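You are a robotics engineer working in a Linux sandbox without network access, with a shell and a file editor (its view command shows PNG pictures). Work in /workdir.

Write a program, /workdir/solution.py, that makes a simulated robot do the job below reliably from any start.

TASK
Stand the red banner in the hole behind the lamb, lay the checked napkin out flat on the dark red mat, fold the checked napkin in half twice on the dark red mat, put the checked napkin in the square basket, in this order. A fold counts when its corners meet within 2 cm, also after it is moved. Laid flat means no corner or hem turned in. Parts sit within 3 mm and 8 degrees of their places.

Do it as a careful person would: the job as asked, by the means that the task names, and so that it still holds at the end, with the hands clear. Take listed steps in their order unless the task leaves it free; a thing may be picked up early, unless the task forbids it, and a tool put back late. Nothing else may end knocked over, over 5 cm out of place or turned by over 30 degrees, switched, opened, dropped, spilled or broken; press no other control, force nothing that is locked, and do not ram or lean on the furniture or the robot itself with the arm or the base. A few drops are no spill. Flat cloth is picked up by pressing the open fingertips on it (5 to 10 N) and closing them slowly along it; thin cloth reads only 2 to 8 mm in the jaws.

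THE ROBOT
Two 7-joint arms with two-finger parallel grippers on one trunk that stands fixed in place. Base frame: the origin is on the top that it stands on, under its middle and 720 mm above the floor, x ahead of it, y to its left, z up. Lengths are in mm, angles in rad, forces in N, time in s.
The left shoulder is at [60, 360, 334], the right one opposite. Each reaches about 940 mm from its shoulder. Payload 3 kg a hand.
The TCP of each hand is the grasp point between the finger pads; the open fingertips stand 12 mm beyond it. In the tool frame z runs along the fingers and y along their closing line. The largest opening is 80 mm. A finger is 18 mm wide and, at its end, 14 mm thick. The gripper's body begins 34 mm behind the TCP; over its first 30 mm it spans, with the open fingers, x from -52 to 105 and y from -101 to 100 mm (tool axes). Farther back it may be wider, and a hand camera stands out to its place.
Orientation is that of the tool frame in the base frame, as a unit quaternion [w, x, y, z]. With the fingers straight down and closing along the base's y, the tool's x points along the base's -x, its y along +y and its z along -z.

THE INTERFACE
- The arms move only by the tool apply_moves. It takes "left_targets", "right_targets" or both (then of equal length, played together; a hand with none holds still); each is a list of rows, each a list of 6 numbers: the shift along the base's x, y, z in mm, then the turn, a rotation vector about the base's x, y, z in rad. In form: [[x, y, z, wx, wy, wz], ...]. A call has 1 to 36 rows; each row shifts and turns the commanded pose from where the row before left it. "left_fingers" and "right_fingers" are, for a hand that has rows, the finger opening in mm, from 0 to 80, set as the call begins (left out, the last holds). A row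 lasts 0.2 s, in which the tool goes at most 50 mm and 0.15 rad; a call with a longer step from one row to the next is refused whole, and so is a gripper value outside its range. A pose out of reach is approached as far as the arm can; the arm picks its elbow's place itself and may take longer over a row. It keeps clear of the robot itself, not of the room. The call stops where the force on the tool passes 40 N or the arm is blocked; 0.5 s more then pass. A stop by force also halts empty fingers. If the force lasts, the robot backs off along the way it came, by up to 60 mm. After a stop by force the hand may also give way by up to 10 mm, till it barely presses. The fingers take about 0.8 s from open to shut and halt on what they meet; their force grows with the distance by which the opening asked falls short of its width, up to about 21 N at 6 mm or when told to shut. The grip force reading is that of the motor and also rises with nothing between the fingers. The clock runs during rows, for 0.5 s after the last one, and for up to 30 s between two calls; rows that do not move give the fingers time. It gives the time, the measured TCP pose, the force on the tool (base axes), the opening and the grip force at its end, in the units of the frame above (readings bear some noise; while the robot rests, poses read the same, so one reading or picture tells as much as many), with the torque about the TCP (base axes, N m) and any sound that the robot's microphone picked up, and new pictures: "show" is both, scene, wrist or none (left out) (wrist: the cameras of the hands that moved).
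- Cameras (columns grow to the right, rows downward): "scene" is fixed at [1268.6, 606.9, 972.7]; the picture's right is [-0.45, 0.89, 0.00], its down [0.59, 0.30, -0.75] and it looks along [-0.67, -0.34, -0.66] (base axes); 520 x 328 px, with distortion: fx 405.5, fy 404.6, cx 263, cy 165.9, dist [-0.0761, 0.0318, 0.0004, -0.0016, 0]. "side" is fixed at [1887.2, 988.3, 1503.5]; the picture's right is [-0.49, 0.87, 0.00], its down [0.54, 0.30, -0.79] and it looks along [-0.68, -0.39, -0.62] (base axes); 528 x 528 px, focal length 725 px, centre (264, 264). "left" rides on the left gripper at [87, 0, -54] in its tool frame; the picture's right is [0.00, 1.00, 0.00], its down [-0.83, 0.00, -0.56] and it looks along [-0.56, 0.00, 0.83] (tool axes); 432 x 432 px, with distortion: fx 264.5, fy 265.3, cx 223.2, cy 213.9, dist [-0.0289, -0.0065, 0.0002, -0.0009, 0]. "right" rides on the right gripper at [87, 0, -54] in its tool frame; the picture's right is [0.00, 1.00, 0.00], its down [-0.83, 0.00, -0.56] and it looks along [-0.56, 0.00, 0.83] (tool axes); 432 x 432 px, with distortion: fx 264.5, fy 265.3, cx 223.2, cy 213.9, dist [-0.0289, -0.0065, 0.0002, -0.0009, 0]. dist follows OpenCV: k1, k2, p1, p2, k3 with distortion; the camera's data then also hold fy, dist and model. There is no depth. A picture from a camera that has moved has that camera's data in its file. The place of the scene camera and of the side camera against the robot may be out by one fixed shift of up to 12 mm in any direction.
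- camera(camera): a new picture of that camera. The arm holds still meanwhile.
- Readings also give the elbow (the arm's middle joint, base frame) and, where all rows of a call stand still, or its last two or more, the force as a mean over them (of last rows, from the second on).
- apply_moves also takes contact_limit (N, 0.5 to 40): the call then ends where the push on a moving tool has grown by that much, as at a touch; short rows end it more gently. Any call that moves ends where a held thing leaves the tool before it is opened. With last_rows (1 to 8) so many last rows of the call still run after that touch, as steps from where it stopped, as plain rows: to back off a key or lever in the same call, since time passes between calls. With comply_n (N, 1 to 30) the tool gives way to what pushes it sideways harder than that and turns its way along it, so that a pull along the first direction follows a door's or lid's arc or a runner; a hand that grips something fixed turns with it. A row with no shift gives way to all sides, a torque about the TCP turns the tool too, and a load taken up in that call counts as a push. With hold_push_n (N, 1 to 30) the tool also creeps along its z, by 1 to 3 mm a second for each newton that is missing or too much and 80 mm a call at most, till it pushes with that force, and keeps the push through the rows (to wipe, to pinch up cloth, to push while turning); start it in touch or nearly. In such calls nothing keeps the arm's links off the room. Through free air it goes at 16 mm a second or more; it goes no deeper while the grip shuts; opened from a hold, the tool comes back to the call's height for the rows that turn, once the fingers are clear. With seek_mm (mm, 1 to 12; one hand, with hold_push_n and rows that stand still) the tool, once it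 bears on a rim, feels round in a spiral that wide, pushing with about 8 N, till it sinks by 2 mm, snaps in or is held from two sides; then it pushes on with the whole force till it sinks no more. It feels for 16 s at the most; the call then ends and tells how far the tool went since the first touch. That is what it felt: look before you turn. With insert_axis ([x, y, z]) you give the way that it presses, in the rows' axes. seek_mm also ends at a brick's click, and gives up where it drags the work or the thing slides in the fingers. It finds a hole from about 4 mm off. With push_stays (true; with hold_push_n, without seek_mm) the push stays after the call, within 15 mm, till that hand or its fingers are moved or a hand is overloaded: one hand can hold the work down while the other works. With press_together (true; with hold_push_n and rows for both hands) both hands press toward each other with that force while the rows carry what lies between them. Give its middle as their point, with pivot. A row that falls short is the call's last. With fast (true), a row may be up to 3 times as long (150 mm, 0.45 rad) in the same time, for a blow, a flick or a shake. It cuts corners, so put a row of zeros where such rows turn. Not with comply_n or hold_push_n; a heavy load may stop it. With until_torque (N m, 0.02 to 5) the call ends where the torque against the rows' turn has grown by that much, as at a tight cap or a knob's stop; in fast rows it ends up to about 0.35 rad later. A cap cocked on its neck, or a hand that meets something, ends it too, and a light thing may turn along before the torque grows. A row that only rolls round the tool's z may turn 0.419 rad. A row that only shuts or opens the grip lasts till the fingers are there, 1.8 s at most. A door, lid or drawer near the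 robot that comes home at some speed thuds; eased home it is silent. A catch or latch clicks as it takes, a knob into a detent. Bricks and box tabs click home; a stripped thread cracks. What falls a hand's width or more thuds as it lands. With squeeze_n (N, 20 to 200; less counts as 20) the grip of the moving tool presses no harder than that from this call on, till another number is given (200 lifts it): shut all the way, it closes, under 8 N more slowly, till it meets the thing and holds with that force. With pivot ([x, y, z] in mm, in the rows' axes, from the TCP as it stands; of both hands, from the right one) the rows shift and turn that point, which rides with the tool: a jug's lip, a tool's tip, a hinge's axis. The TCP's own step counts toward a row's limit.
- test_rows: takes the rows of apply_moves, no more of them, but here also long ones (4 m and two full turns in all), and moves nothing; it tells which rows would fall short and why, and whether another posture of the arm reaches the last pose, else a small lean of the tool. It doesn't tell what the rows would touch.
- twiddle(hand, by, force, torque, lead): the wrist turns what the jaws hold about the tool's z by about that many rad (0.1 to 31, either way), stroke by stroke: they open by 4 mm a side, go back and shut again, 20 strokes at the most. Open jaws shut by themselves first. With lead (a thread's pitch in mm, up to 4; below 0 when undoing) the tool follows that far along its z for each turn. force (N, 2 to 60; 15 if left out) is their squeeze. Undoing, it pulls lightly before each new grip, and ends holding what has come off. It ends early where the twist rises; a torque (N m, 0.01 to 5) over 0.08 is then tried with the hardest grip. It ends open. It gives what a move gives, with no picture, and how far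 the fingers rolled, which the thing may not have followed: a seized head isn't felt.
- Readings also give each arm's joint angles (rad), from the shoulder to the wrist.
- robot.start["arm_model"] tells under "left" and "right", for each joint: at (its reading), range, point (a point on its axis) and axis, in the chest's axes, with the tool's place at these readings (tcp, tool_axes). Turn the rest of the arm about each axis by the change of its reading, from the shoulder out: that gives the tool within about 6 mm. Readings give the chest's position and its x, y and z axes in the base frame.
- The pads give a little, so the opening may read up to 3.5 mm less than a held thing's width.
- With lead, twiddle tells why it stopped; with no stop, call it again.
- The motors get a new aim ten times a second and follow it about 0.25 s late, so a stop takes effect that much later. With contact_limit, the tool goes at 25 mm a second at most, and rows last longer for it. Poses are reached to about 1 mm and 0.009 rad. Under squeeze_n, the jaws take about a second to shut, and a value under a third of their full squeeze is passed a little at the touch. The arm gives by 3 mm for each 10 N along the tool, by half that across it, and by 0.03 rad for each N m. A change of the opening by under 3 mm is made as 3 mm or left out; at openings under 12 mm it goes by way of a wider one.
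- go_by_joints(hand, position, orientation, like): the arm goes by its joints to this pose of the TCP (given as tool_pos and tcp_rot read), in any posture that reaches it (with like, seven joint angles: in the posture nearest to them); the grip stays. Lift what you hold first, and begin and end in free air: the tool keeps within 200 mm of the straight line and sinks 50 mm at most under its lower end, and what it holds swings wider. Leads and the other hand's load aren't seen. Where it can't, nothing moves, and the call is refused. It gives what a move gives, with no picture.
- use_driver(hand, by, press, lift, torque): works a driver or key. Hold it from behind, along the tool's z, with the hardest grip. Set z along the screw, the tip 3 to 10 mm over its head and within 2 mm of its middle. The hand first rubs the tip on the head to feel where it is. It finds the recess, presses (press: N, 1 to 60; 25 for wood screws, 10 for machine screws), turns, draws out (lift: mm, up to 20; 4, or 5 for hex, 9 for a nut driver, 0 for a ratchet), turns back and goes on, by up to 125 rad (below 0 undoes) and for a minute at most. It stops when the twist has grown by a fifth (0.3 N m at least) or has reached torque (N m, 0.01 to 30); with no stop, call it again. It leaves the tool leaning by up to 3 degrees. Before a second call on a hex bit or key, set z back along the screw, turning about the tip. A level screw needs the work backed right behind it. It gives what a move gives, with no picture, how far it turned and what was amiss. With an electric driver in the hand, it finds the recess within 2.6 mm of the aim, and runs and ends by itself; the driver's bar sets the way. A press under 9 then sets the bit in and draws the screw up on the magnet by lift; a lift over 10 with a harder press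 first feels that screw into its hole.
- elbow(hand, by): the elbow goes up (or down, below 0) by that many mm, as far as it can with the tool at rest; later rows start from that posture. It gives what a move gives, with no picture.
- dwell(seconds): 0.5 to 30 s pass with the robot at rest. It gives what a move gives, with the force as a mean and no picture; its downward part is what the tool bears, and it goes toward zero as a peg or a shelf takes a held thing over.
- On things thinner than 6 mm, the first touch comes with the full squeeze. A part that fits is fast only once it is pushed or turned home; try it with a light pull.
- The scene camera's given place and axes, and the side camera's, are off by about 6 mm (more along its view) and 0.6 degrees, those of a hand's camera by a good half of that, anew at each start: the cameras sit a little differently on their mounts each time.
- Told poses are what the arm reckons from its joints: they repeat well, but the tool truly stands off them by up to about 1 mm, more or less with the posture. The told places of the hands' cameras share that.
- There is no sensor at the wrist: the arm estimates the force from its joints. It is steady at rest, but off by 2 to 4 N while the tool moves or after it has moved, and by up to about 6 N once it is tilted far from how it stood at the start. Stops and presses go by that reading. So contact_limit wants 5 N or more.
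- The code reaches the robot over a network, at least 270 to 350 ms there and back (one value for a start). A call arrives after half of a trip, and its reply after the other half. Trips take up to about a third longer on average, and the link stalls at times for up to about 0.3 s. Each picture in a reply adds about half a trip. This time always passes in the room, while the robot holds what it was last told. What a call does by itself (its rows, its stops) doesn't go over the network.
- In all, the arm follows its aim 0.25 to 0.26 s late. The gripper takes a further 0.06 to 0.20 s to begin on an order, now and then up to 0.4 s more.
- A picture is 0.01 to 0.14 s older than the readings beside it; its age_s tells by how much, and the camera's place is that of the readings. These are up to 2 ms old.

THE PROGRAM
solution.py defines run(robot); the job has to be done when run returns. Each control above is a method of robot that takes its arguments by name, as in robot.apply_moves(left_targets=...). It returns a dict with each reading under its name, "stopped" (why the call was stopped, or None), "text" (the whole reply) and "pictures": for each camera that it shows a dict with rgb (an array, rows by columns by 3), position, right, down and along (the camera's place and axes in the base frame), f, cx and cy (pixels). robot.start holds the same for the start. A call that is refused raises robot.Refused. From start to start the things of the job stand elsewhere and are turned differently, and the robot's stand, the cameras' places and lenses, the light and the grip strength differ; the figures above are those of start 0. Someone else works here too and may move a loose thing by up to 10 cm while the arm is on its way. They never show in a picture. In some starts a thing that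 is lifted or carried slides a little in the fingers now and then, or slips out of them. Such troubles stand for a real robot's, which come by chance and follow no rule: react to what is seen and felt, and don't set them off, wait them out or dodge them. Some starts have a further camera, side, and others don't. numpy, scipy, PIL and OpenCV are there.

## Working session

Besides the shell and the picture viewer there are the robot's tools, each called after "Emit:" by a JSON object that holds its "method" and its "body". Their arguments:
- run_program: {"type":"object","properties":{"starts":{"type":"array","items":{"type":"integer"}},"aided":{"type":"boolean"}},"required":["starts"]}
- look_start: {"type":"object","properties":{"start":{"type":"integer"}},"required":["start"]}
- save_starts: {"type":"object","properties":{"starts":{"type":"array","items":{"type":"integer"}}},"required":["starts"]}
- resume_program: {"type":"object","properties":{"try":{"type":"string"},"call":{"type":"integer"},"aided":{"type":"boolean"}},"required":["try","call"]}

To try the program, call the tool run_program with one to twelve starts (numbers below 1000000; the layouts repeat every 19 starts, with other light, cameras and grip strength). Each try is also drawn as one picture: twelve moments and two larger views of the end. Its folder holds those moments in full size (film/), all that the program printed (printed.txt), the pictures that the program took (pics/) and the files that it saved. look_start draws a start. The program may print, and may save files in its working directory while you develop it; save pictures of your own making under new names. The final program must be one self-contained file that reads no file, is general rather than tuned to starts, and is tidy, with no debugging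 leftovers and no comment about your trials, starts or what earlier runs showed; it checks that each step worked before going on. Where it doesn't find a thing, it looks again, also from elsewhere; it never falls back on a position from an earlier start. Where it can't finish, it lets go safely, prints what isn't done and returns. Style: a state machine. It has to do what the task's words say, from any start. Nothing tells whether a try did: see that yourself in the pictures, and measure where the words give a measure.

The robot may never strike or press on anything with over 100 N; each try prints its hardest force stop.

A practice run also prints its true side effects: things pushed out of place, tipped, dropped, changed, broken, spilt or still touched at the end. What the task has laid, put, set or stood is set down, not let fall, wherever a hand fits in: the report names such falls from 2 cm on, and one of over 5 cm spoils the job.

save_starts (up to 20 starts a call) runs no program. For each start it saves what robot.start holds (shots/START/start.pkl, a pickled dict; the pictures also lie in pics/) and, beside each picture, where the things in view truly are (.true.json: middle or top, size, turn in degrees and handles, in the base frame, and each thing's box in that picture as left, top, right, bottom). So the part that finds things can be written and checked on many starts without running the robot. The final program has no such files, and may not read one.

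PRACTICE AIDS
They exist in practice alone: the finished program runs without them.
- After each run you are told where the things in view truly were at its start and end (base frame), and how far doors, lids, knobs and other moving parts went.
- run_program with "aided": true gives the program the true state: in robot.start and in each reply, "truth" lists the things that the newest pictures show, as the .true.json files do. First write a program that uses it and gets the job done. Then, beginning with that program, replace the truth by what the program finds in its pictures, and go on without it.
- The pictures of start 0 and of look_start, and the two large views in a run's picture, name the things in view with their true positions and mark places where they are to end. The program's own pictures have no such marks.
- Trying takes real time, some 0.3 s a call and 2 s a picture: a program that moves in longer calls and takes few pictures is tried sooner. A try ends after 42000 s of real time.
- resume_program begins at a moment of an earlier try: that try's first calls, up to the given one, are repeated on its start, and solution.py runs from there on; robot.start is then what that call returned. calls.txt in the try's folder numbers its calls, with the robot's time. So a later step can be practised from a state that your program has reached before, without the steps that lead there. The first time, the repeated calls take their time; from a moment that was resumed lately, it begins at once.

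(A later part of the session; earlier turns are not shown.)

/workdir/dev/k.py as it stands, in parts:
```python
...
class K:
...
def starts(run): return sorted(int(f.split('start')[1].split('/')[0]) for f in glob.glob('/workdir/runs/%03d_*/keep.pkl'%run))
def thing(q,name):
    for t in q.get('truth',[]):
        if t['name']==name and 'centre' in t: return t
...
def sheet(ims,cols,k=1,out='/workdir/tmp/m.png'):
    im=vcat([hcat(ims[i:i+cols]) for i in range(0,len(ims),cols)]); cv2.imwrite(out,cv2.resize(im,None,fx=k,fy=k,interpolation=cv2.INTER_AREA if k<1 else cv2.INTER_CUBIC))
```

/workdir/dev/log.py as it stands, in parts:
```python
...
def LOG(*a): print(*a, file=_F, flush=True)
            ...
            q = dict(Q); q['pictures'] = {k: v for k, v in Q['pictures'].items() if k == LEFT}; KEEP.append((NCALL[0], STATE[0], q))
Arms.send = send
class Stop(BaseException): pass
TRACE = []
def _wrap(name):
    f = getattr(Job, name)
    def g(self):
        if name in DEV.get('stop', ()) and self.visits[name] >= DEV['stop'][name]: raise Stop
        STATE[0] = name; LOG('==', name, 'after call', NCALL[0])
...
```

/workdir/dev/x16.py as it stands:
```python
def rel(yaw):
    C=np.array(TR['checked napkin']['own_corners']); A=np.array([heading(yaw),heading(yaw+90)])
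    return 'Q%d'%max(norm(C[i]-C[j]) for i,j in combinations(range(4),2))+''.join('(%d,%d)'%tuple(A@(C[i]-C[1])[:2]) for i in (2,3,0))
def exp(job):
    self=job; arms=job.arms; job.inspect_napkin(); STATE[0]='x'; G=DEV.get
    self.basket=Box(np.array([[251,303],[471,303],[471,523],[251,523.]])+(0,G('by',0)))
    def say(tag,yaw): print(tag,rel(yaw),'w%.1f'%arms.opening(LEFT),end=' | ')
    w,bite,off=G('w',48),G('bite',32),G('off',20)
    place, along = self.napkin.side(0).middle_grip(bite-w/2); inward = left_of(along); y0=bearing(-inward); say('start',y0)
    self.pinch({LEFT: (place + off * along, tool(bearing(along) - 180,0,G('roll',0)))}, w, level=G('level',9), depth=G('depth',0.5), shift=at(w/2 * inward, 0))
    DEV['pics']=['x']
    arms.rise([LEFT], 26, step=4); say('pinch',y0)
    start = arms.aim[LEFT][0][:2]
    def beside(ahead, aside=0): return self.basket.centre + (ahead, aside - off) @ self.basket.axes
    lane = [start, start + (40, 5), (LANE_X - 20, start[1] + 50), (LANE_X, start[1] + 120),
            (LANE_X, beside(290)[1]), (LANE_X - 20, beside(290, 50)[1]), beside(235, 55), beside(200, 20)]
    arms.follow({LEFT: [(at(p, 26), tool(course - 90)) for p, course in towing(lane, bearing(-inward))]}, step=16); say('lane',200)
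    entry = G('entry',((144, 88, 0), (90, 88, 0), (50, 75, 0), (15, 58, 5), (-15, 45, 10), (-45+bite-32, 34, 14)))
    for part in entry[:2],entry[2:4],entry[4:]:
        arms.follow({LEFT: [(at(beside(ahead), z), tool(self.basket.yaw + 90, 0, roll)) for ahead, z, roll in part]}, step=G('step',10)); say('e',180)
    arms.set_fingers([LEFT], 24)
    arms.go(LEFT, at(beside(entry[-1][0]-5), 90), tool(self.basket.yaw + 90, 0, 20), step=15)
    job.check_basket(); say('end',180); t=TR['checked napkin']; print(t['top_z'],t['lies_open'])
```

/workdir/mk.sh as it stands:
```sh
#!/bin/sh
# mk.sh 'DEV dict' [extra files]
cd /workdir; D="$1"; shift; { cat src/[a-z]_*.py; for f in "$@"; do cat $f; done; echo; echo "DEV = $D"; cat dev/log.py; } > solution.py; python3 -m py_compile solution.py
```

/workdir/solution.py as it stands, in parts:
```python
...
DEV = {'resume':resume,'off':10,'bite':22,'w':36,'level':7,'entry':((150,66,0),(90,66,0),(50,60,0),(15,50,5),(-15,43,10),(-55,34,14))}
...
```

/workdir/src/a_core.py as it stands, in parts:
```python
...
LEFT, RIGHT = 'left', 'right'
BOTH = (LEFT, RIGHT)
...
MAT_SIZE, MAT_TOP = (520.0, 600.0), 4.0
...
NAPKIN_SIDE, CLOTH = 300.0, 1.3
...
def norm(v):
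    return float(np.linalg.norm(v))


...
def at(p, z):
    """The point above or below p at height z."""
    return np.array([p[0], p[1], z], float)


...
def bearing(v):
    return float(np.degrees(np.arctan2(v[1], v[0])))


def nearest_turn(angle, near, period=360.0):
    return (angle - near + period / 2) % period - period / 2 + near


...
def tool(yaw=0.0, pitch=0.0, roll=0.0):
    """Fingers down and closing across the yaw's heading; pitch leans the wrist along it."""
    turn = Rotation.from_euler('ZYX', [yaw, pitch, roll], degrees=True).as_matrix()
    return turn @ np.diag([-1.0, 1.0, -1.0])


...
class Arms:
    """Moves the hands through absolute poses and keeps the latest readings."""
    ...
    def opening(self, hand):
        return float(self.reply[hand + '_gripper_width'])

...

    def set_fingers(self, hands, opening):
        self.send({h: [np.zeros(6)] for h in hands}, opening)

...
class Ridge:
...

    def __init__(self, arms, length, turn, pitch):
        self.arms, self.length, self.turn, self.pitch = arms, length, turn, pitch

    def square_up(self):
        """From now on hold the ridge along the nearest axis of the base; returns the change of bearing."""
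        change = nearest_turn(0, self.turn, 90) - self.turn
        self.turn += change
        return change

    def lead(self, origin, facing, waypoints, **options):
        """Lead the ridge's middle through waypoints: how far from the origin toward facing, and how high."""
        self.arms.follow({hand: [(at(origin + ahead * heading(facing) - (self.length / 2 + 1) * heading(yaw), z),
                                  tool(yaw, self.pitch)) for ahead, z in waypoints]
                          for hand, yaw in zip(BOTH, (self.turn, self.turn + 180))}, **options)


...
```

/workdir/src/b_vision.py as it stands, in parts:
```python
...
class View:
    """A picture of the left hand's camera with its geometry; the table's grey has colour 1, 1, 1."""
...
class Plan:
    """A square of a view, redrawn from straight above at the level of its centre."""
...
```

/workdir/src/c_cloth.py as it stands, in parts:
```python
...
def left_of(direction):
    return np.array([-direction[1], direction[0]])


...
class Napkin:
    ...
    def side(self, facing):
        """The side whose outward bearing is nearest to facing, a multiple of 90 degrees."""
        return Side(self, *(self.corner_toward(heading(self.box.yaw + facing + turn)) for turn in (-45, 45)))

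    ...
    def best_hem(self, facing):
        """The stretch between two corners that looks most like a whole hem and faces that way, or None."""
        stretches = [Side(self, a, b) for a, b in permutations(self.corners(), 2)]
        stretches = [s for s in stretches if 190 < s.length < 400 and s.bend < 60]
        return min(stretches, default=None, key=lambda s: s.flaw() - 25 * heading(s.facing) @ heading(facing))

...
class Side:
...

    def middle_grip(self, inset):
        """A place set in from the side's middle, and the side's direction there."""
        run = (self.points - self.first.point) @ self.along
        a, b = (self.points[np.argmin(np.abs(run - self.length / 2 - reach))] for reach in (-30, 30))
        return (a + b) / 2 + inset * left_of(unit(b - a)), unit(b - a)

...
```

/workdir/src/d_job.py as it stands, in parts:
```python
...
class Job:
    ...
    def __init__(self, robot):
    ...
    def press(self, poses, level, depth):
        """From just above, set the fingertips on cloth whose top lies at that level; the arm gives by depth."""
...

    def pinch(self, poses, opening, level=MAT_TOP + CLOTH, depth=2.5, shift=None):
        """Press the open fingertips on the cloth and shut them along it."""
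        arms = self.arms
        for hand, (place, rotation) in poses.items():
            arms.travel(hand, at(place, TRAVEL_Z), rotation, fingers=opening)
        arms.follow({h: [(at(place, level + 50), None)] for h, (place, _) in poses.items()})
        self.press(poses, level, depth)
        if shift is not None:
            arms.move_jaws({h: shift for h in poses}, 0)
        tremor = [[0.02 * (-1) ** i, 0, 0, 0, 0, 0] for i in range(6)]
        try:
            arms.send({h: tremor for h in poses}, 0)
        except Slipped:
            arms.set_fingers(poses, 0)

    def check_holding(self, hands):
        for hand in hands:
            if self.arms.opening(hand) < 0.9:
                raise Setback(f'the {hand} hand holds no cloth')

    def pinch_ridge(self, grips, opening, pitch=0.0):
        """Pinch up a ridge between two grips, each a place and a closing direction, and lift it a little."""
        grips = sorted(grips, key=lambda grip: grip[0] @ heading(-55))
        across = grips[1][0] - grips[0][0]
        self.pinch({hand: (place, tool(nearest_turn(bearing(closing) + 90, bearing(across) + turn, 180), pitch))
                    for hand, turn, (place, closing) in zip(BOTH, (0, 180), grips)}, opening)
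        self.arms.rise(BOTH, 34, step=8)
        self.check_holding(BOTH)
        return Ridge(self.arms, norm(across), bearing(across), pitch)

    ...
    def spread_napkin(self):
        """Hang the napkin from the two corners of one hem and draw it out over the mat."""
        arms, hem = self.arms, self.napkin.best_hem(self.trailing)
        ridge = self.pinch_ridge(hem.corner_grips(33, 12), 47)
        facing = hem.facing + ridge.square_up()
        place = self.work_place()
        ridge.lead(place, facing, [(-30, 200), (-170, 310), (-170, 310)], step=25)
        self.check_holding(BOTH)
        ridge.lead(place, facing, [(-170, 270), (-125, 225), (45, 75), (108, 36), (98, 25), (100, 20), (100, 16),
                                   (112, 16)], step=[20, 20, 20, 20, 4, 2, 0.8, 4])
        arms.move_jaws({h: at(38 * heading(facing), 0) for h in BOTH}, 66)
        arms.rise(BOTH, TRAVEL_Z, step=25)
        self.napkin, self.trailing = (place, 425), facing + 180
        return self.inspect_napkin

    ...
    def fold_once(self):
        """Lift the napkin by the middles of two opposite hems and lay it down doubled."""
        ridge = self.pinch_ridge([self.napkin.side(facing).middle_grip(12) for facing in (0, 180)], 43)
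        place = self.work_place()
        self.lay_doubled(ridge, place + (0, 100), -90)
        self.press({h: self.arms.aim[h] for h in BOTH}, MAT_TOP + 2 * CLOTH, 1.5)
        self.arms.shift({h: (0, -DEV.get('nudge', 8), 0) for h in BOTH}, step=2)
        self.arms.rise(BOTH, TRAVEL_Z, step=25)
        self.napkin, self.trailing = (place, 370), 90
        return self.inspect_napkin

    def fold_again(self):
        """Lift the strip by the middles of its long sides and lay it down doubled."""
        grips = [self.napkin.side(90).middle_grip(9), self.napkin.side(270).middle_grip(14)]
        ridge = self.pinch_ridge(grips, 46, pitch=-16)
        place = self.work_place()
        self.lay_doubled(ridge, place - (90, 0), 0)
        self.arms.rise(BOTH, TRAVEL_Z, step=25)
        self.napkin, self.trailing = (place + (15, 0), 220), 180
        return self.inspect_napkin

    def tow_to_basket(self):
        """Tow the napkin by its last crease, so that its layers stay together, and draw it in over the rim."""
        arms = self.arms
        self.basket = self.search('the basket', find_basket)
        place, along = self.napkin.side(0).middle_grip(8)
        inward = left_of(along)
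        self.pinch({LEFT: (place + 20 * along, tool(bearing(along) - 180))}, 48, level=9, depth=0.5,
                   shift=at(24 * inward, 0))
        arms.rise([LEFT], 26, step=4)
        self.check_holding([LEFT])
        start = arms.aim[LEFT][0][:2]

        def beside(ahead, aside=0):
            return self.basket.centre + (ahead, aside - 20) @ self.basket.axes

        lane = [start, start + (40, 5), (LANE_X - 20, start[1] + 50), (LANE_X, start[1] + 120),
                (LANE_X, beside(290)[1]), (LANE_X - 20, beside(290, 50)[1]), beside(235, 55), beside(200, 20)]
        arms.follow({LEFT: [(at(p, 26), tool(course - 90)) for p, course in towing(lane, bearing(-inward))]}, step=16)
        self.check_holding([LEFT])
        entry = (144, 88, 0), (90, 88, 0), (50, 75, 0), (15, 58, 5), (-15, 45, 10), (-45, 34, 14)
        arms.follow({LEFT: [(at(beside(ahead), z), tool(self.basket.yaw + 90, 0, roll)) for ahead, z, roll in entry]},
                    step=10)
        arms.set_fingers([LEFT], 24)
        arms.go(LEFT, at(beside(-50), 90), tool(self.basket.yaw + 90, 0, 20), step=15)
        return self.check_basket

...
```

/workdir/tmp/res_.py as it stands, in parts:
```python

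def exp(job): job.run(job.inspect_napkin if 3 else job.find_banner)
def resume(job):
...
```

View /workdir/tmp/m.png

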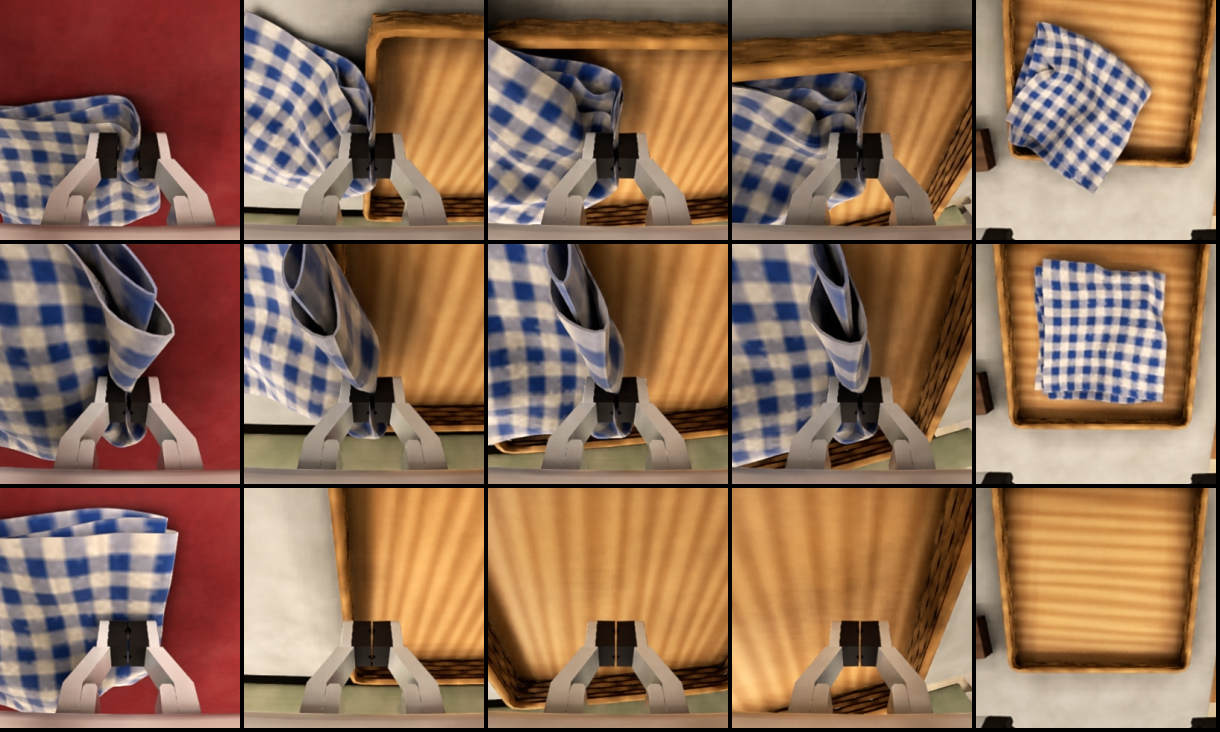

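```bash
cd /workdir/dev && cat k.py | head -30; cat > hv.py <<'EOF'
# hv.py kind RUN:start ... : plan views of strips (H) or quarters (Q) with true corners
from k import *
ims=[]; kind=sys.argv[1]
for a in sys.argv[2:]:
  r=int(a.split(':')[0])
  for s in ([int(x) for x in a.split(':')[1].split(',')] if ':' in a else starts(r)):
    k=K(r,s); pick=None
    for n,st,q in k.keep:
        t=thing(q,'checked napkin')
        if st not in ('inspect_napkin','check_basket') or not t: continue
        C=np.array(t['own_corners']); D=sorted(norm(C[i]-C[j]) for i,j in combinations(range(4),2))
        if kind==('B' if st=='check_basket' else 'Q' if D[-1]<70 else 'H' if D[1]<50 else 'F' if t['lies_open']>.85 else ''): pick=pick or (q,C,t)
    if not pick: continue
    q,C,t=pick; half={'H':170,'F':170}.get(kind,105 if kind=='Q' else 125); cell={'H':.85,'F':1.1}.get(kind,.7 if kind=='Q' else .83)
    P=Plan(View(q,k.white,k.err),at(t['centre'],6),half,cell); im=np.clip(P.rgb[...,::-1]*190,0,255).astype(np.uint8).copy()
    for i,c in enumerate(C): cv2.circle(im,tuple(((c[:2]-P.low)/cell).round().astype(int)),2,[(0,255,255),(0,255,0),(255,0,255),(0,140,255)][i],-1)
    im=im[::-1].copy()
    if kind=='H': im=im[85:-85].copy()
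    cv2.putText(im,'%d:%d'%(r,s),(3,12),0,0.45,(0,255,255),1); ims.append(im)
sheet(ims,3 if kind=='H' else 4)
EOF
python3 hv.py H 38:114,115,116,120 45:119,122
```

```text
import pickle,glob,sys
for f in sorted(glob.glob('/workdir/src/[a-z]_*.py')): exec(open(f).read())
np.set_printoptions(precision=1,suppress=True,linewidth=200)
class K:
    def __init__(s,run,start):
        s.white,s.err,mat,s.keep=pickle.load(open('/workdir/runs/%03d_start%d/keep.pkl'%(run,start),'rb')); s.mat=None if mat is None else Box(mat)
    def reps(s,state): return [q for n,st,q in s.keep if st==state and 'left' in q['pictures']]
    def views(s,state): return [View(q,s.white,s.err) for q in s.reps(state)]
    def call(s,c): return [View(q,s.white,s.err) for n,st,q in s.keep if n==c][0]
def starts(run): return sorted(int(f.split('start')[1].split('/')[0]) for f in glob.glob('/workdir/runs/%03d_*/keep.pkl'%run))
def thing(q,name):
    for t in q.get('truth',[]):
        if t['name']==name and 'centre' in t: return t
def hcat(ims):
    H=max(i.shape[0] for i in ims); return np.hstack([cv2.copyMakeBorder(i,0,H-i.shape[0],0,4,0) for i in ims])
def vcat(ims):
    W=max(i.shape[1] for i in ims); return np.vstack([cv2.copyMakeBorder(i,0,4,0,W-i.shape[1],0) for i in ims])
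def u8(rgb,t=None):
    im=np.ascontiguousarray(np.clip(rgb*160,0,255).astype(np.uint8)[...,::-1])
    if t is not None: cv2.putText(im,str(t),(3,14),0,0.5,(0,255,255),1)
    return im
def sheet(ims,cols,k=1,out='/workdir/tmp/m.png'):
    im=vcat([hcat(ims[i:i+cols]) for i in range(0,len(ims),cols)]); cv2.imwrite(out,cv2.resize(im,None,fx=k,fy=k,interpolation=cv2.INTER_AREA if k<1 else cv2.INTER_CUBIC))
```

View /workdir/tmp/m.png

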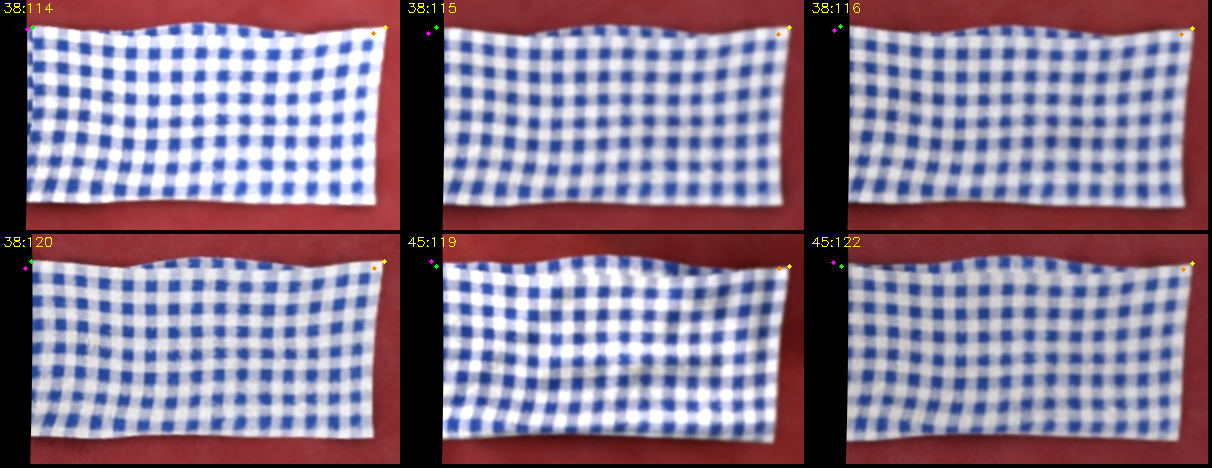

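```bash
cd /workdir && sed -n '/== fold_once/,/== tow/p' runs/038_start115/log.txt | grep -v "^  #" | cut -c1-190; python3 - <<'EOF'
import re
s=open('src/a_core.py').read()
s=s.replace("""    def __init__(self, arms, length, turn, pitch):
        self.arms, self.length, self.turn, self.pitch = arms, length, turn, pitch

    def square_up(self):
        \"\"\"From now on hold the ridge along the nearest axis of the base; returns the change of bearing.\"\"\"
        change = nearest_turn(0, self.turn, 90) - self.turn
        self.turn += change
        return change
""","""    def __init__(self, arms, length, turn, pitches):
        self.arms, self.length, self.turn, self.pitches = arms, length, turn, pitches
""")
s=s.replace("""                                  tool(yaw, self.pitch)) for ahead, z in waypoints]
                          for hand, yaw in zip(BOTH, (self.turn, self.turn + 180))}, **options)""","""                                  tool(yaw, pitch)) for ahead, z in waypoints]
                          for hand, yaw, pitch in zip(BOTH, (self.turn, self.turn + 180), self.pitches)}, **options)""")
s=s.replace('''    def set_fingers(self, hands, opening):''','''    def raise_elbow(self, hand):
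        if abs(self.reply[hand + '_joint angles'][2]) > 0.6:
            with suppress(self.robot.Refused):
                self.reply = self.robot.elbow(hand=hand, by=200)

    def set_fingers(self, hands, opening):''')
open('src/a_core.py','w').write(s)
s=open('src/d_job.py').read()
s=s.replace("level=MAT_TOP + CLOTH, depth=2.5,","level=MAT_TOP + CLOTH, depth=2.0,")
s=s.replace("""rotation, fingers=opening)
""","""rotation, fingers=opening)
            arms.raise_elbow(hand)
""")
s=s.replace("opening(hand) < 0.9","opening(hand) < 1.2")
s=s.replace("def pinch_ridge(self, grips, opening, pitch=0.0):","def pinch_ridge(self, grips, opening, pitches=(0, 0)):")
s=s.replace("for hand, turn, (place, closing) in zip(BOTH, (0, 180), grips)}","for hand, turn, pitch, (place, closing) in zip(BOTH, (0, 180), pitches, grips)}")
s=s.replace("bearing(across), pitch)","bearing(across), pitches)")
s=s.replace("        facing = hem.facing + ridge.square_up()\n","        ridge.turn, facing = (-90, 0) if nearest_turn(hem.facing - ridge.turn, 0) > 0 else (0, -90)\n")
s=s.replace("        ridge.square_up()\n","        ridge.turn = nearest_turn(0, ridge.turn, 90)\n")
s=s.replace("""        self.press({h: self.arms.aim[h] for h in BOTH}, MAT_TOP + 2 * CLOTH, 1.5)
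        self.arms.shift({h: (0, -DEV.get('nudge', 8), 0) for h in BOTH}, step=2)
""","")
s=s.replace("(place, 370), 90","(place, 410), 90")
s=s.replace("""        grips = [self.napkin.side(90).middle_grip(9), self.napkin.side(270).middle_grip(14)]
        ridge = self.pinch_ridge(grips, 46, pitch=-16)""","""        grips = [self.napkin.side(90).middle_grip(10), self.napkin.side(270).middle_grip(14, 4)]
        ridge = self.pinch_ridge(grips, 46, pitches=(-6, -26))""")
s=s.replace("""        place, along = self.napkin.side(0).middle_grip(8)
        inward = left_of(along)
        self.pinch({LEFT: (place + 20 * along, tool(bearing(along) - 180))}, 48, level=9, depth=0.5,
                   shift=at(24 * inward, 0))""","""        place, along = self.napkin.side(0).middle_grip(14, 12)
        inward = left_of(along)
        self.pinch({LEFT: (place, tool(bearing(along) - 180))}, 48, level=6, depth=1, shift=at(24 * inward, 0))""")
s=s.replace("(ahead, aside - 20)","(ahead, aside - 12)").replace("(-45, 34, 14)","(-43, 34, 14)")
open('src/d_job.py','w').write(s)
s=open('src/c_cloth.py').read()
s=s.replace('''    def middle_grip(self, inset):
        """A place set in from the side's middle, and the side's direction there."""
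        run = (self.points - self.first.point) @ self.along
''','''    def middle_grip(self, inset, onward=0.0):
        """A place set in from the side's middle, and the side's direction there."""
        run = (self.points - self.first.point) @ self.along - onward
''').replace("190 < s.length < 400","190 < s.length < 320")
open('src/c_cloth.py','w').write(s)
s=open('dev/log.py').read()
s=s.replace("Arms.send = send\n","""Arms.send = send
_elbow = Arms.raise_elbow
def elbow(self, h):
    b = self.reply; _elbow(self, h)
    if b is not self.reply: NCALL[0] += 1; LOG('  #%d elbow' % NCALL[0], h, b[h + '_joint angles'][2], self.reply[h + '_joint angles'][2], self.reply[h + '_tool_pos'])
Arms.raise_elbow = elbow
""")
open('dev/log.py','w').write(s)
EOF
./mk.sh "{}"
```

```text
== fold_once after call 47
== inspect_napkin after call 58
      nap 623,24,6 323,24,5 316,19,5 614,18,5 top18 open0.52 d01,23,03,12,02,13=[300, 298, 11, 9, 307, 291]
   seen share 0.498 box [312. 154.] sides [(151, 4, 88), (308, 6, 82), (148, 3, 89), (305, 3, 89)] corners [[617.0, -127.0], [624.0, 24.0], [316.0, 23.0], [312.0, -125.0]]
== fold_again after call 62
== inspect_napkin after call 73
      nap 436,27,5 419,25,5 408,23,5 439,21,6 top32 open0.27 d01,23,03,12,02,13=[17, 31, 7, 11, 28, 20]
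   seen share 0.264 box [162. 156.] sides [(146, 7, 98), (160, 7, 108), (150, 2, 90), (150, 4, 90)] corners [[566.0, -118.0], [568.0, 28.0], [408.0, 23.0], [417.0, -126.0]]
== tow_to_basket after call 75
```

Emit:
{"method": "run_program", "body": {"starts": [5001,5002,5003,5004,5005,5006,5007,5008]}}

```text
start 5001: the program ran to its end; ended at 318 s after 105 calls; force stops 0; side effects: none; picture: runs/070_start5001/film.png
truly, at the start (base frame, mm): plaster lamb middle [275.0, 246.0, 40.0], turned 169.0 degrees; easter banner middle [432.0, 209.0, 73.0], turned -103.0 degrees; checked napkin middle [599.0, 322.0, 11.0], its own corners [[504.0, 440.0, 1.0], [507.0, 224.0, 1.0], [690.0, 192.0, 1.0], [683.0, 427.0, 1.0]], 48% lying open; dark red mat top [438.0, -153.0, 4.0], turned -91.0 degrees; square basket top [361.0, 413.0, 5.0], turned -90.0 degrees; square basket middle [361.0, 413.0, 15.0], turned -90.0 degrees; dark red mat middle [438.0, -153.0, 2.0], turned -91.0 degrees; banner block middle [438.0, 236.0, 12.0], turned -103.0 degrees; white egg middle [546.0, 742.0, 71.0], turned 0.0 degrees
truly, at the end (base frame, mm): plaster lamb middle [275.0, 246.0, 40.0], turned 169.0 degrees; easter banner middle [341.0, 222.0, 71.0], turned -35.0 degrees; checked napkin middle [470.0, -16.0, 17.0], its own corners [[333.0, -32.0, 5.0], [452.0, -53.0, 6.0], [608.0, 2.0, 7.0], [387.0, -21.0, 9.0]], 33% lying open; dark red mat top [438.0, -153.0, 4.0], turned -91.0 degrees; square basket top [361.0, 413.0, 5.0], turned -90.0 degrees; small t-shirt middle [369.0, -584.0, 52.0], its own corners (two of the hem, then the upper outer ends) [[479.0, -559.0, 55.0], [476.0, -634.0, 49.0], [397.0, -651.0, 51.0], [400.0, -521.0, 52.0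]], the middle of its top edge [480.0, -582.0, 51.0], 29% lying open; dark red mat middle [438.0, -153.0, 2.0], turned -91.0 degrees; folded t-shirt middle [376.0, -582.0, 31.0], turned -89.0 degrees; folded t-shirt middle [387.0, -589.0, 10.0], turned -91.0 degrees; banner block middle [436.0, 235.0, 12.0], turned -102.0 degrees
spread_napkin: the left hand fell short of its aim
spread_napkin: the left hand fell short of its aim
Giving up: spread_napkin does not succeed.
Not done: lay the napkin out flat on the mat.
Not done: fold the napkin in half.
Not done: fold the napkin in half again.
Not done: put the napkin in the basket.
find plan [] fetc [] spre [] fold [] fold [] spre [] spre [] t=317 real 689

start 5002: the program ran to its end; ended at 291 s after 97 calls; force stops 0; side effects: none; picture: runs/070_start5002/film.png
truly, at the start (base frame, mm): plaster lamb middle [269.0, 225.0, 40.0], turned 163.0 degrees; easter banner middle [439.0, 226.0, 73.0], turned -88.0 degrees; checked napkin middle [599.0, 322.0, 11.0], its own corners [[504.0, 440.0, 1.0], [507.0, 224.0, 1.0], [690.0, 192.0, 1.0], [683.0, 427.0, 1.0]], 48% lying open; dark red mat top [398.0, -149.0, 4.0], turned -90.0 degrees; square basket top [361.0, 413.0, 5.0], turned -90.0 degrees; square basket middle [361.0, 413.0, 15.0], turned -90.0 degrees; banner block middle [438.0, 254.0, 12.0], turned -88.0 degrees; dark red mat middle [398.0, -149.0, 2.0], turned -90.0 degrees; white egg middle [546.0, 742.0, 71.0], turned 0.0 degrees; white egg middle [494.0, 794.0, 71.0], turned 0.0 degrees; dye bowl middle [290.0, 750.0, 80.0], turned 0.0 degrees
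truly, at the end (base frame, mm): plaster lamb middle [269.0, 225.0, 40.0], turned 163.0 degrees; easter banner middle [335.0, 198.0, 71.0], turned -32.0 degrees; checked napkin middle [364.0, 405.0, 10.0], its own corners [[430.0, 323.0, 6.0], [425.0, 345.0, 12.0], [442.0, 341.0, 9.0], [440.0, 335.0, 6.0]], 27% lying open; dark red mat top [398.0, -149.0, 4.0], turned -90.0 degrees; square basket top [361.0, 413.0, 5.0], turned -90.0 degrees; square basket middle [361.0, 413.0, 15.0], turned -90.0 degrees; banner block middle [437.0, 253.0, 12.0], turned -88.0 degrees; small t-shirt middle [369.0, -584.0, 52.0], its own corners (two of the hem, then the upper outer ends) [[479.0, -559.0, 55.0], [476.0, -634.0, 49.0], [397.0, -651.0, 51.0], [400.0, -521.0, 52.0]], the middle of its top edge [480.0, -582.0, 51.0], 29% lying open; folded t-shirt middle [376.0, -582.0, 31.0], turned -89.0 degrees; folded t-shirt middle [387.0, -589.0, 10.0], turned -91.0 degrees; white egg middle [546.0, 742.0, 71.0], turned 0.0 degrees; dye bowl middle [290.0, 750.0, 80.0], turned 0.0 degrees; white egg middle [494.0, 794.0, 71.0], turned 0.0 degrees
find plan [] fetc [] spre [] fold [] fold [] tow_ [] t=291 real 663

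start 5003: the program ran to its end; ended at 303 s after 99 calls; force stops 0; side effects: none; picture: runs/070_start5003/film.png
truly, at the start (base frame, mm): plaster lamb middle [268.0, 437.0, 40.0], turned 177.0 degrees; easter banner middle [476.0, 413.0, 73.0], turned -57.0 degrees; checked napkin middle [599.0, 522.0, 11.0], its own corners [[504.0, 640.0, 1.0], [507.0, 424.0, 1.0], [690.0, 392.0, 1.0], [683.0, 627.0, 1.0]], 48% lying open; dark red mat top [394.0, 46.0, 4.0], turned -91.0 degrees; square basket top [361.0, 613.0, 5.0], turned -90.0 degrees; dye bowl middle [290.0, 950.0, 80.0], turned 0.0 degrees; dark red mat middle [394.0, 46.0, 2.0], turned -91.0 degrees; square basket middle [361.0, 613.0, 15.0], turned -90.0 degrees
truly, at the end (base frame, mm): plaster lamb middle [268.0, 437.0, 40.0], turned 176.0 degrees; easter banner middle [340.0, 438.0, 71.0], turned 11.0 degrees; checked napkin middle [369.0, 599.0, 8.0], its own corners [[436.0, 516.0, 6.0], [426.0, 526.0, 14.0], [439.0, 528.0, 11.0], [440.0, 524.0, 6.0]], 27% lying open; dark red mat top [394.0, 46.0, 4.0], turned -91.0 degrees; square basket top [361.0, 613.0, 5.0], turned -90.0 degrees; square basket middle [361.0, 613.0, 15.0], turned -90.0 degrees; banner block middle [462.0, 435.0, 12.0], turned -57.0 degrees; small t-shirt middle [369.0, -384.0, 52.0], its own corners (two of the hem, then the upper outer ends) [[479.0, -359.0, 55.0], [476.0, -434.0, 49.0], [397.0, -451.0, 51.0], [400.0, -321.0, 52.0]], the middle of its top edge [480.0, -382.0, 51.0], 29% lying open; folded t-shirt middle [376.0, -382.0, 31.0], turned -89.0 degrees; folded t-shirt middle [387.0, -389.0, 10.0], turned -91.0 degrees; white egg middle [546.0, 942.0, 71.0], turned 0.0 degrees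; dye bowl middle [290.0, 950.0, 80.0], turned 0.0 degrees; white egg middle [494.0, 994.0, 71.0], turned 0.0 degrees
find plan [] fetc [] spre [] fold [] fold [] tow_ [] t=303 real 739

start 5004: the program ran to its end; ended at 294 s after 98 calls; force stops 0; side effects: none; picture: runs/070_start5004/film.png
truly, at the start (base frame, mm): plaster lamb middle [273.0, 198.0, 40.0], turned 173.0 degrees; easter banner middle [403.0, 216.0, 73.0], turned -95.0 degrees; checked napkin middle [599.0, 322.0, 11.0], its own corners [[504.0, 440.0, 1.0], [507.0, 224.0, 1.0], [690.0, 192.0, 1.0], [683.0, 427.0, 1.0]], 48% lying open; dark red mat top [402.0, -154.0, 4.0], turned -90.0 degrees; square basket top [361.0, 413.0, 5.0], turned -90.0 degrees; square basket middle [361.0, 413.0, 15.0], turned -90.0 degrees; banner block middle [405.0, 243.0, 12.0], turned -95.0 degrees; white egg middle [546.0, 742.0, 71.0], turned 0.0 degrees; white egg middle [494.0, 794.0, 71.0], turned 0.0 degrees; dye bowl middle [290.0, 750.0, 80.0], turned 0.0 degrees; boiled egg tray middle [520.0, 820.0, 50.0], turned 90.0 degrees; dark red mat middle [402.0, -154.0, 2.0], turned -90.0 degrees; white egg middle [546.0, 846.0, 71.0], turned 0.0 degrees
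truly, at the end (base frame, mm): plaster lamb middle [273.0, 198.0, 40.0], turned 173.0 degrees; easter banner middle [339.0, 176.0, 71.0], turned -38.0 degrees; checked napkin middle [364.0, 407.0, 9.0], its own corners [[433.0, 326.0, 6.0], [427.0, 338.0, 16.0], [437.0, 338.0, 7.0], [435.0, 336.0, 7.0]], 27% lying open; dark red mat top [402.0, -154.0, 4.0], turned -90.0 degrees; square basket top [361.0, 413.0, 5.0], turned -90.0 degrees; square basket middle [361.0, 413.0, 15.0], turned -90.0 degrees; banner block middle [404.0, 243.0, 12.0], turned -95.0 degrees; small t-shirt middle [369.0, -584.0, 52.0], its own corners (two of the hem, then the upper outer ends) [[479.0, -559.0, 55.0], [476.0, -634.0, 49.0], [397.0, -651.0, 51.0], [400.0, -521.0, 52.0]], the middle of its top edge [480.0, -582.0, 51.0], 29% lying open; folded t-shirt middle [376.0, -582.0, 31.0], turned -89.0 degrees; folded t-shirt middle [387.0, -589.0, 10.0], turned -91.0 degrees; white egg middle [546.0, 742.0, 71.0], turned 0.0 degrees; dye bowl middle [290.0, 750.0, 80.0], turned 0.0 degrees; white egg middle [494.0, 794.0, 71.0], turned 0.0 degrees; dark red mat middle [402.0, -154.0, 2.0], turned -90.0 degrees
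find plan [] fetc [] spre [] fold [] fold [] tow_ [] t=294 real 709

start 5005: the program ran to its end; ended at 300 s after 98 calls; force stops 0; side effects: none; picture: runs/070_start5005/film.png
truly, at the start (base frame, mm): plaster lamb middle [288.0, 199.0, 40.0], turned 172.0 degrees; easter banner middle [464.0, 207.0, 73.0], turned -57.0 degrees; checked napkin middle [599.0, 322.0, 11.0], its own corners [[504.0, 440.0, 1.0], [507.0, 224.0, 1.0], [690.0, 192.0, 1.0], [683.0, 427.0, 1.0]], 48% lying open; dark red mat top [413.0, -155.0, 4.0], turned -89.0 degrees; square basket top [361.0, 413.0, 5.0], turned -90.0 degrees; square basket middle [361.0, 413.0, 15.0], turned -90.0 degrees; dark red mat middle [413.0, -155.0, 2.0], turned -89.0 degrees; white egg middle [546.0, 742.0, 71.0], turned 0.0 degrees; banner block middle [449.0, 230.0, 12.0], turned -57.0 degrees; white egg middle [494.0, 794.0, 71.0], turned 0.0 degrees; dye bowl middle [290.0, 750.0, 80.0], turned 0.0 degrees; boiled egg tray middle [520.0, 820.0, 50.0], turned 90.0 degrees
truly, at the end (base frame, mm): plaster lamb middle [288.0, 199.0, 40.0], turned 172.0 degrees; easter banner middle [356.0, 180.0, 71.0], turned -29.0 degrees; checked napkin middle [386.0, 402.0, 8.0], its own corners [[443.0, 315.0, 6.0], [446.0, 332.0, 13.0], [462.0, 336.0, 11.0], [459.0, 327.0, 6.0]], 28% lying open; dark red mat top [413.0, -155.0, 4.0], turned -89.0 degrees; square basket top [361.0, 413.0, 5.0], turned -90.0 degrees; square basket middle [361.0, 413.0, 15.0], turned -90.0 degrees; banner block middle [449.0, 229.0, 12.0], turned -57.0 degrees; small t-shirt middle [369.0, -584.0, 52.0], its own corners (two of the hem, then the upper outer ends) [[479.0, -559.0, 55.0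], [476.0, -634.0, 49.0], [397.0, -651.0, 51.0], [400.0, -521.0, 52.0]], the middle of its top edge [480.0, -582.0, 51.0], 29% lying open; folded t-shirt middle [376.0, -582.0, 31.0], turned -89.0 degrees; folded t-shirt middle [387.0, -589.0, 10.0], turned -91.0 degrees; white egg middle [546.0, 742.0, 71.0], turned 0.0 degrees; dye bowl middle [290.0, 750.0, 80.0], turned 0.0 degrees; white egg middle [494.0, 794.0, 71.0], turned 0.0 degrees; dark red mat middle [413.0, -155.0, 2.0], turned -89.0 degrees
find plan [] fetc [] spre [] fold [] fold [] tow_ [] t=300 real 675

start 5006: the program ran to its end; ended at 300 s after 99 calls; force stops 0; side effects: none; picture: runs/070_start5006/film.png
truly, at the start (base frame, mm): plaster lamb middle [278.0, 445.0, 40.0], turned 171.0 degrees; easter banner middle [438.0, 410.0, 73.0], turned -93.0 degrees; checked napkin middle [599.0, 522.0, 11.0], its own corners [[504.0, 640.0, 1.0], [507.0, 424.0, 1.0], [690.0, 392.0, 1.0], [683.0, 627.0, 1.0]], 48% lying open; dark red mat top [394.0, 48.0, 4.0], turned -92.0 degrees; square basket top [361.0, 613.0, 5.0], turned -90.0 degrees; dark red mat middle [394.0, 48.0, 2.0], turned -92.0 degrees; dye bowl middle [290.0, 950.0, 80.0], turned 0.0 degrees
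truly, at the end (base frame, mm): plaster lamb middle [278.0, 444.0, 40.0], turned 170.0 degrees; easter banner middle [348.0, 445.0, 71.0], turned 17.0 degrees; checked napkin middle [364.0, 606.0, 12.0], its own corners [[430.0, 522.0, 6.0], [418.0, 532.0, 9.0], [433.0, 530.0, 11.0], [433.0, 540.0, 6.0]], 25% lying open; dark red mat top [394.0, 48.0, 4.0], turned -92.0 degrees; square basket top [361.0, 613.0, 5.0], turned -90.0 degrees; square basket middle [361.0, 613.0, 15.0], turned -90.0 degrees; banner block middle [442.0, 436.0, 12.0], turned -94.0 degrees; small t-shirt middle [369.0, -384.0, 52.0], its own corners (two of the hem, then the upper outer ends) [[479.0, -359.0, 55.0], [476.0, -434.0, 49.0], [397.0, -451.0, 51.0], [400.0, -321.0, 52.0]], the middle of its top edge [480.0, -382.0, 51.0], 29% lying open; folded t-shirt middle [376.0, -382.0, 31.0], turned -89.0 degrees; folded t-shirt middle [387.0, -389.0, 10.0], turned -91.0 degrees; white egg middle [546.0, 942.0, 71.0], turned 0.0 degrees; dye bowl middle [290.0, 950.0, 80.0], turned 0.0 degrees; white egg middle [494.0, 994.0, 71.0], turned 0.0 degrees
find plan [] fetc [] spre [] fold [] fold [] tow_ [] t=300 real 705

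start 5007: the program ran to its end; ended at 293 s after 96 calls; force stops 0; side effects: none; picture: runs/070_start5007/film.png
truly, at the start (base frame, mm): plaster lamb middle [241.0, 214.0, 40.0], turned 162.0 degrees; easter banner middle [447.0, 212.0, 73.0], turned -98.0 degrees; checked napkin middle [599.0, 322.0, 11.0], its own corners [[504.0, 440.0, 1.0], [507.0, 224.0, 1.0], [690.0, 192.0, 1.0], [683.0, 427.0, 1.0]], 48% lying open; dark red mat top [405.0, -152.0, 4.0], turned -91.0 degrees; square basket top [361.0, 413.0, 5.0], turned -90.0 degrees; square basket middle [361.0, 413.0, 15.0], turned -90.0 degrees; dye bowl middle [290.0, 750.0, 80.0], turned 0.0 degrees; white egg middle [546.0, 742.0, 71.0], turned 0.0 degrees; dark red mat middle [405.0, -152.0, 2.0], turned -91.0 degrees; white egg middle [494.0, 794.0, 71.0], turned 0.0 degrees; banner block middle [451.0, 239.0, 12.0], turned -98.0 degrees; boiled egg tray middle [520.0, 820.0, 50.0], turned 90.0 degrees; white egg middle [546.0, 846.0, 71.0], turned 0.0 degrees
truly, at the end (base frame, mm): plaster lamb middle [241.0, 214.0, 40.0], turned 162.0 degrees; easter banner middle [305.0, 183.0, 71.0], turned -40.0 degrees; checked napkin middle [370.0, 403.0, 9.0], its own corners [[446.0, 327.0, 6.0], [430.0, 333.0, 13.0], [444.0, 337.0, 10.0], [446.0, 336.0, 6.0]], 26% lying open; dark red mat top [405.0, -152.0, 4.0], turned -91.0 degrees; square basket top [361.0, 413.0, 5.0], turned -90.0 degrees; square basket middle [361.0, 413.0, 15.0], turned -90.0 degrees; banner block middle [451.0, 239.0, 12.0], turned -98.0 degrees; small t-shirt middle [369.0, -584.0, 52.0], its own corners (two of the hem, then the upper outer ends) [[479.0, -559.0, 55.0], [476.0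, -634.0, 49.0], [397.0, -651.0, 51.0], [400.0, -521.0, 52.0]], the middle of its top edge [480.0, -582.0, 51.0], 29% lying open; folded t-shirt middle [376.0, -582.0, 31.0], turned -89.0 degrees; folded t-shirt middle [387.0, -589.0, 10.0], turned -91.0 degrees; white egg middle [546.0, 742.0, 71.0], turned 0.0 degrees; dye bowl middle [290.0, 750.0, 80.0], turned 0.0 degrees; white egg middle [494.0, 794.0, 71.0], turned 0.0 degrees; dark red mat middle [405.0, -152.0, 2.0], turned -91.0 degrees
find plan [] fetc [] spre [] fold [] fold [] tow_ [] t=293 real 689

start 5008: the program ran to its end; ended at 298 s after 95 calls; force stops 0; side effects: none; picture: runs/070_start5008/film.png
truly, at the start (base frame, mm): plaster lamb middle [214.0, 226.0, 40.0], turned 154.0 degrees; easter banner middle [355.0, 222.0, 73.0], turned -94.0 degrees; checked napkin middle [599.0, 322.0, 11.0], its own corners [[504.0, 440.0, 1.0], [507.0, 224.0, 1.0], [690.0, 192.0, 1.0], [683.0, 427.0, 1.0]], 48% lying open; dark red mat top [414.0, -150.0, 4.0], turned -90.0 degrees; square basket top [361.0, 413.0, 5.0], turned -90.0 degrees; square basket middle [361.0, 413.0, 15.0], turned -90.0 degrees; banner block middle [357.0, 249.0, 12.0], turned -94.0 degrees; dye bowl middle [290.0, 750.0, 80.0], turned 0.0 degrees; dark red mat middle [414.0, -150.0, 2.0], turned -90.0 degrees; white egg middle [546.0, 742.0, 71.0], turned 0.0 degrees; white egg middle [494.0, 794.0, 71.0], turned 0.0 degrees; boiled egg tray middle [520.0, 820.0, 50.0], turned 90.0 degrees
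truly, at the end (base frame, mm): plaster lamb middle [214.0, 226.0, 40.0], turned 154.0 degrees; easter banner middle [275.0, 188.0, 71.0], turned -42.0 degrees; checked napkin middle [366.0, 404.0, 12.0], its own corners [[435.0, 335.0, 6.0], [428.0, 330.0, 12.0], [441.0, 332.0, 8.0], [432.0, 340.0, 7.0]], 26% lying open; dark red mat top [414.0, -150.0, 4.0], turned -90.0 degrees; square basket top [361.0, 413.0, 5.0], turned -90.0 degrees; square basket middle [361.0, 413.0, 15.0], turned -90.0 degrees; banner block middle [358.0, 249.0, 12.0], turned -95.0 degrees; small t-shirt middle [369.0, -584.0, 52.0], its own corners (two of the hem, then the upper outer ends) [[479.0, -559.0, 55.0], [476.0, -634.0, 49.0], [397.0, -651.0, 51.0], [400.0, -521.0, 52.0]], the middle of its top edge [480.0, -582.0, 51.0], 29% lying open; folded t-shirt middle [376.0, -582.0, 31.0], turned -89.0 degrees; folded t-shirt middle [387.0, -589.0, 10.0], turned -91.0 degrees; white egg middle [546.0, 742.0, 71.0], turned 0.0 degrees; dye bowl middle [290.0, 750.0, 80.0], turned 0.0 degrees; white egg middle [494.0, 794.0, 71.0], turned 0.0 degrees; dark red mat middle [414.0, -150.0, 2.0], turned -90.0 degrees
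find plan [] fetc [] spre [] fold [] fold [] tow_ [] t=298 real 720
```

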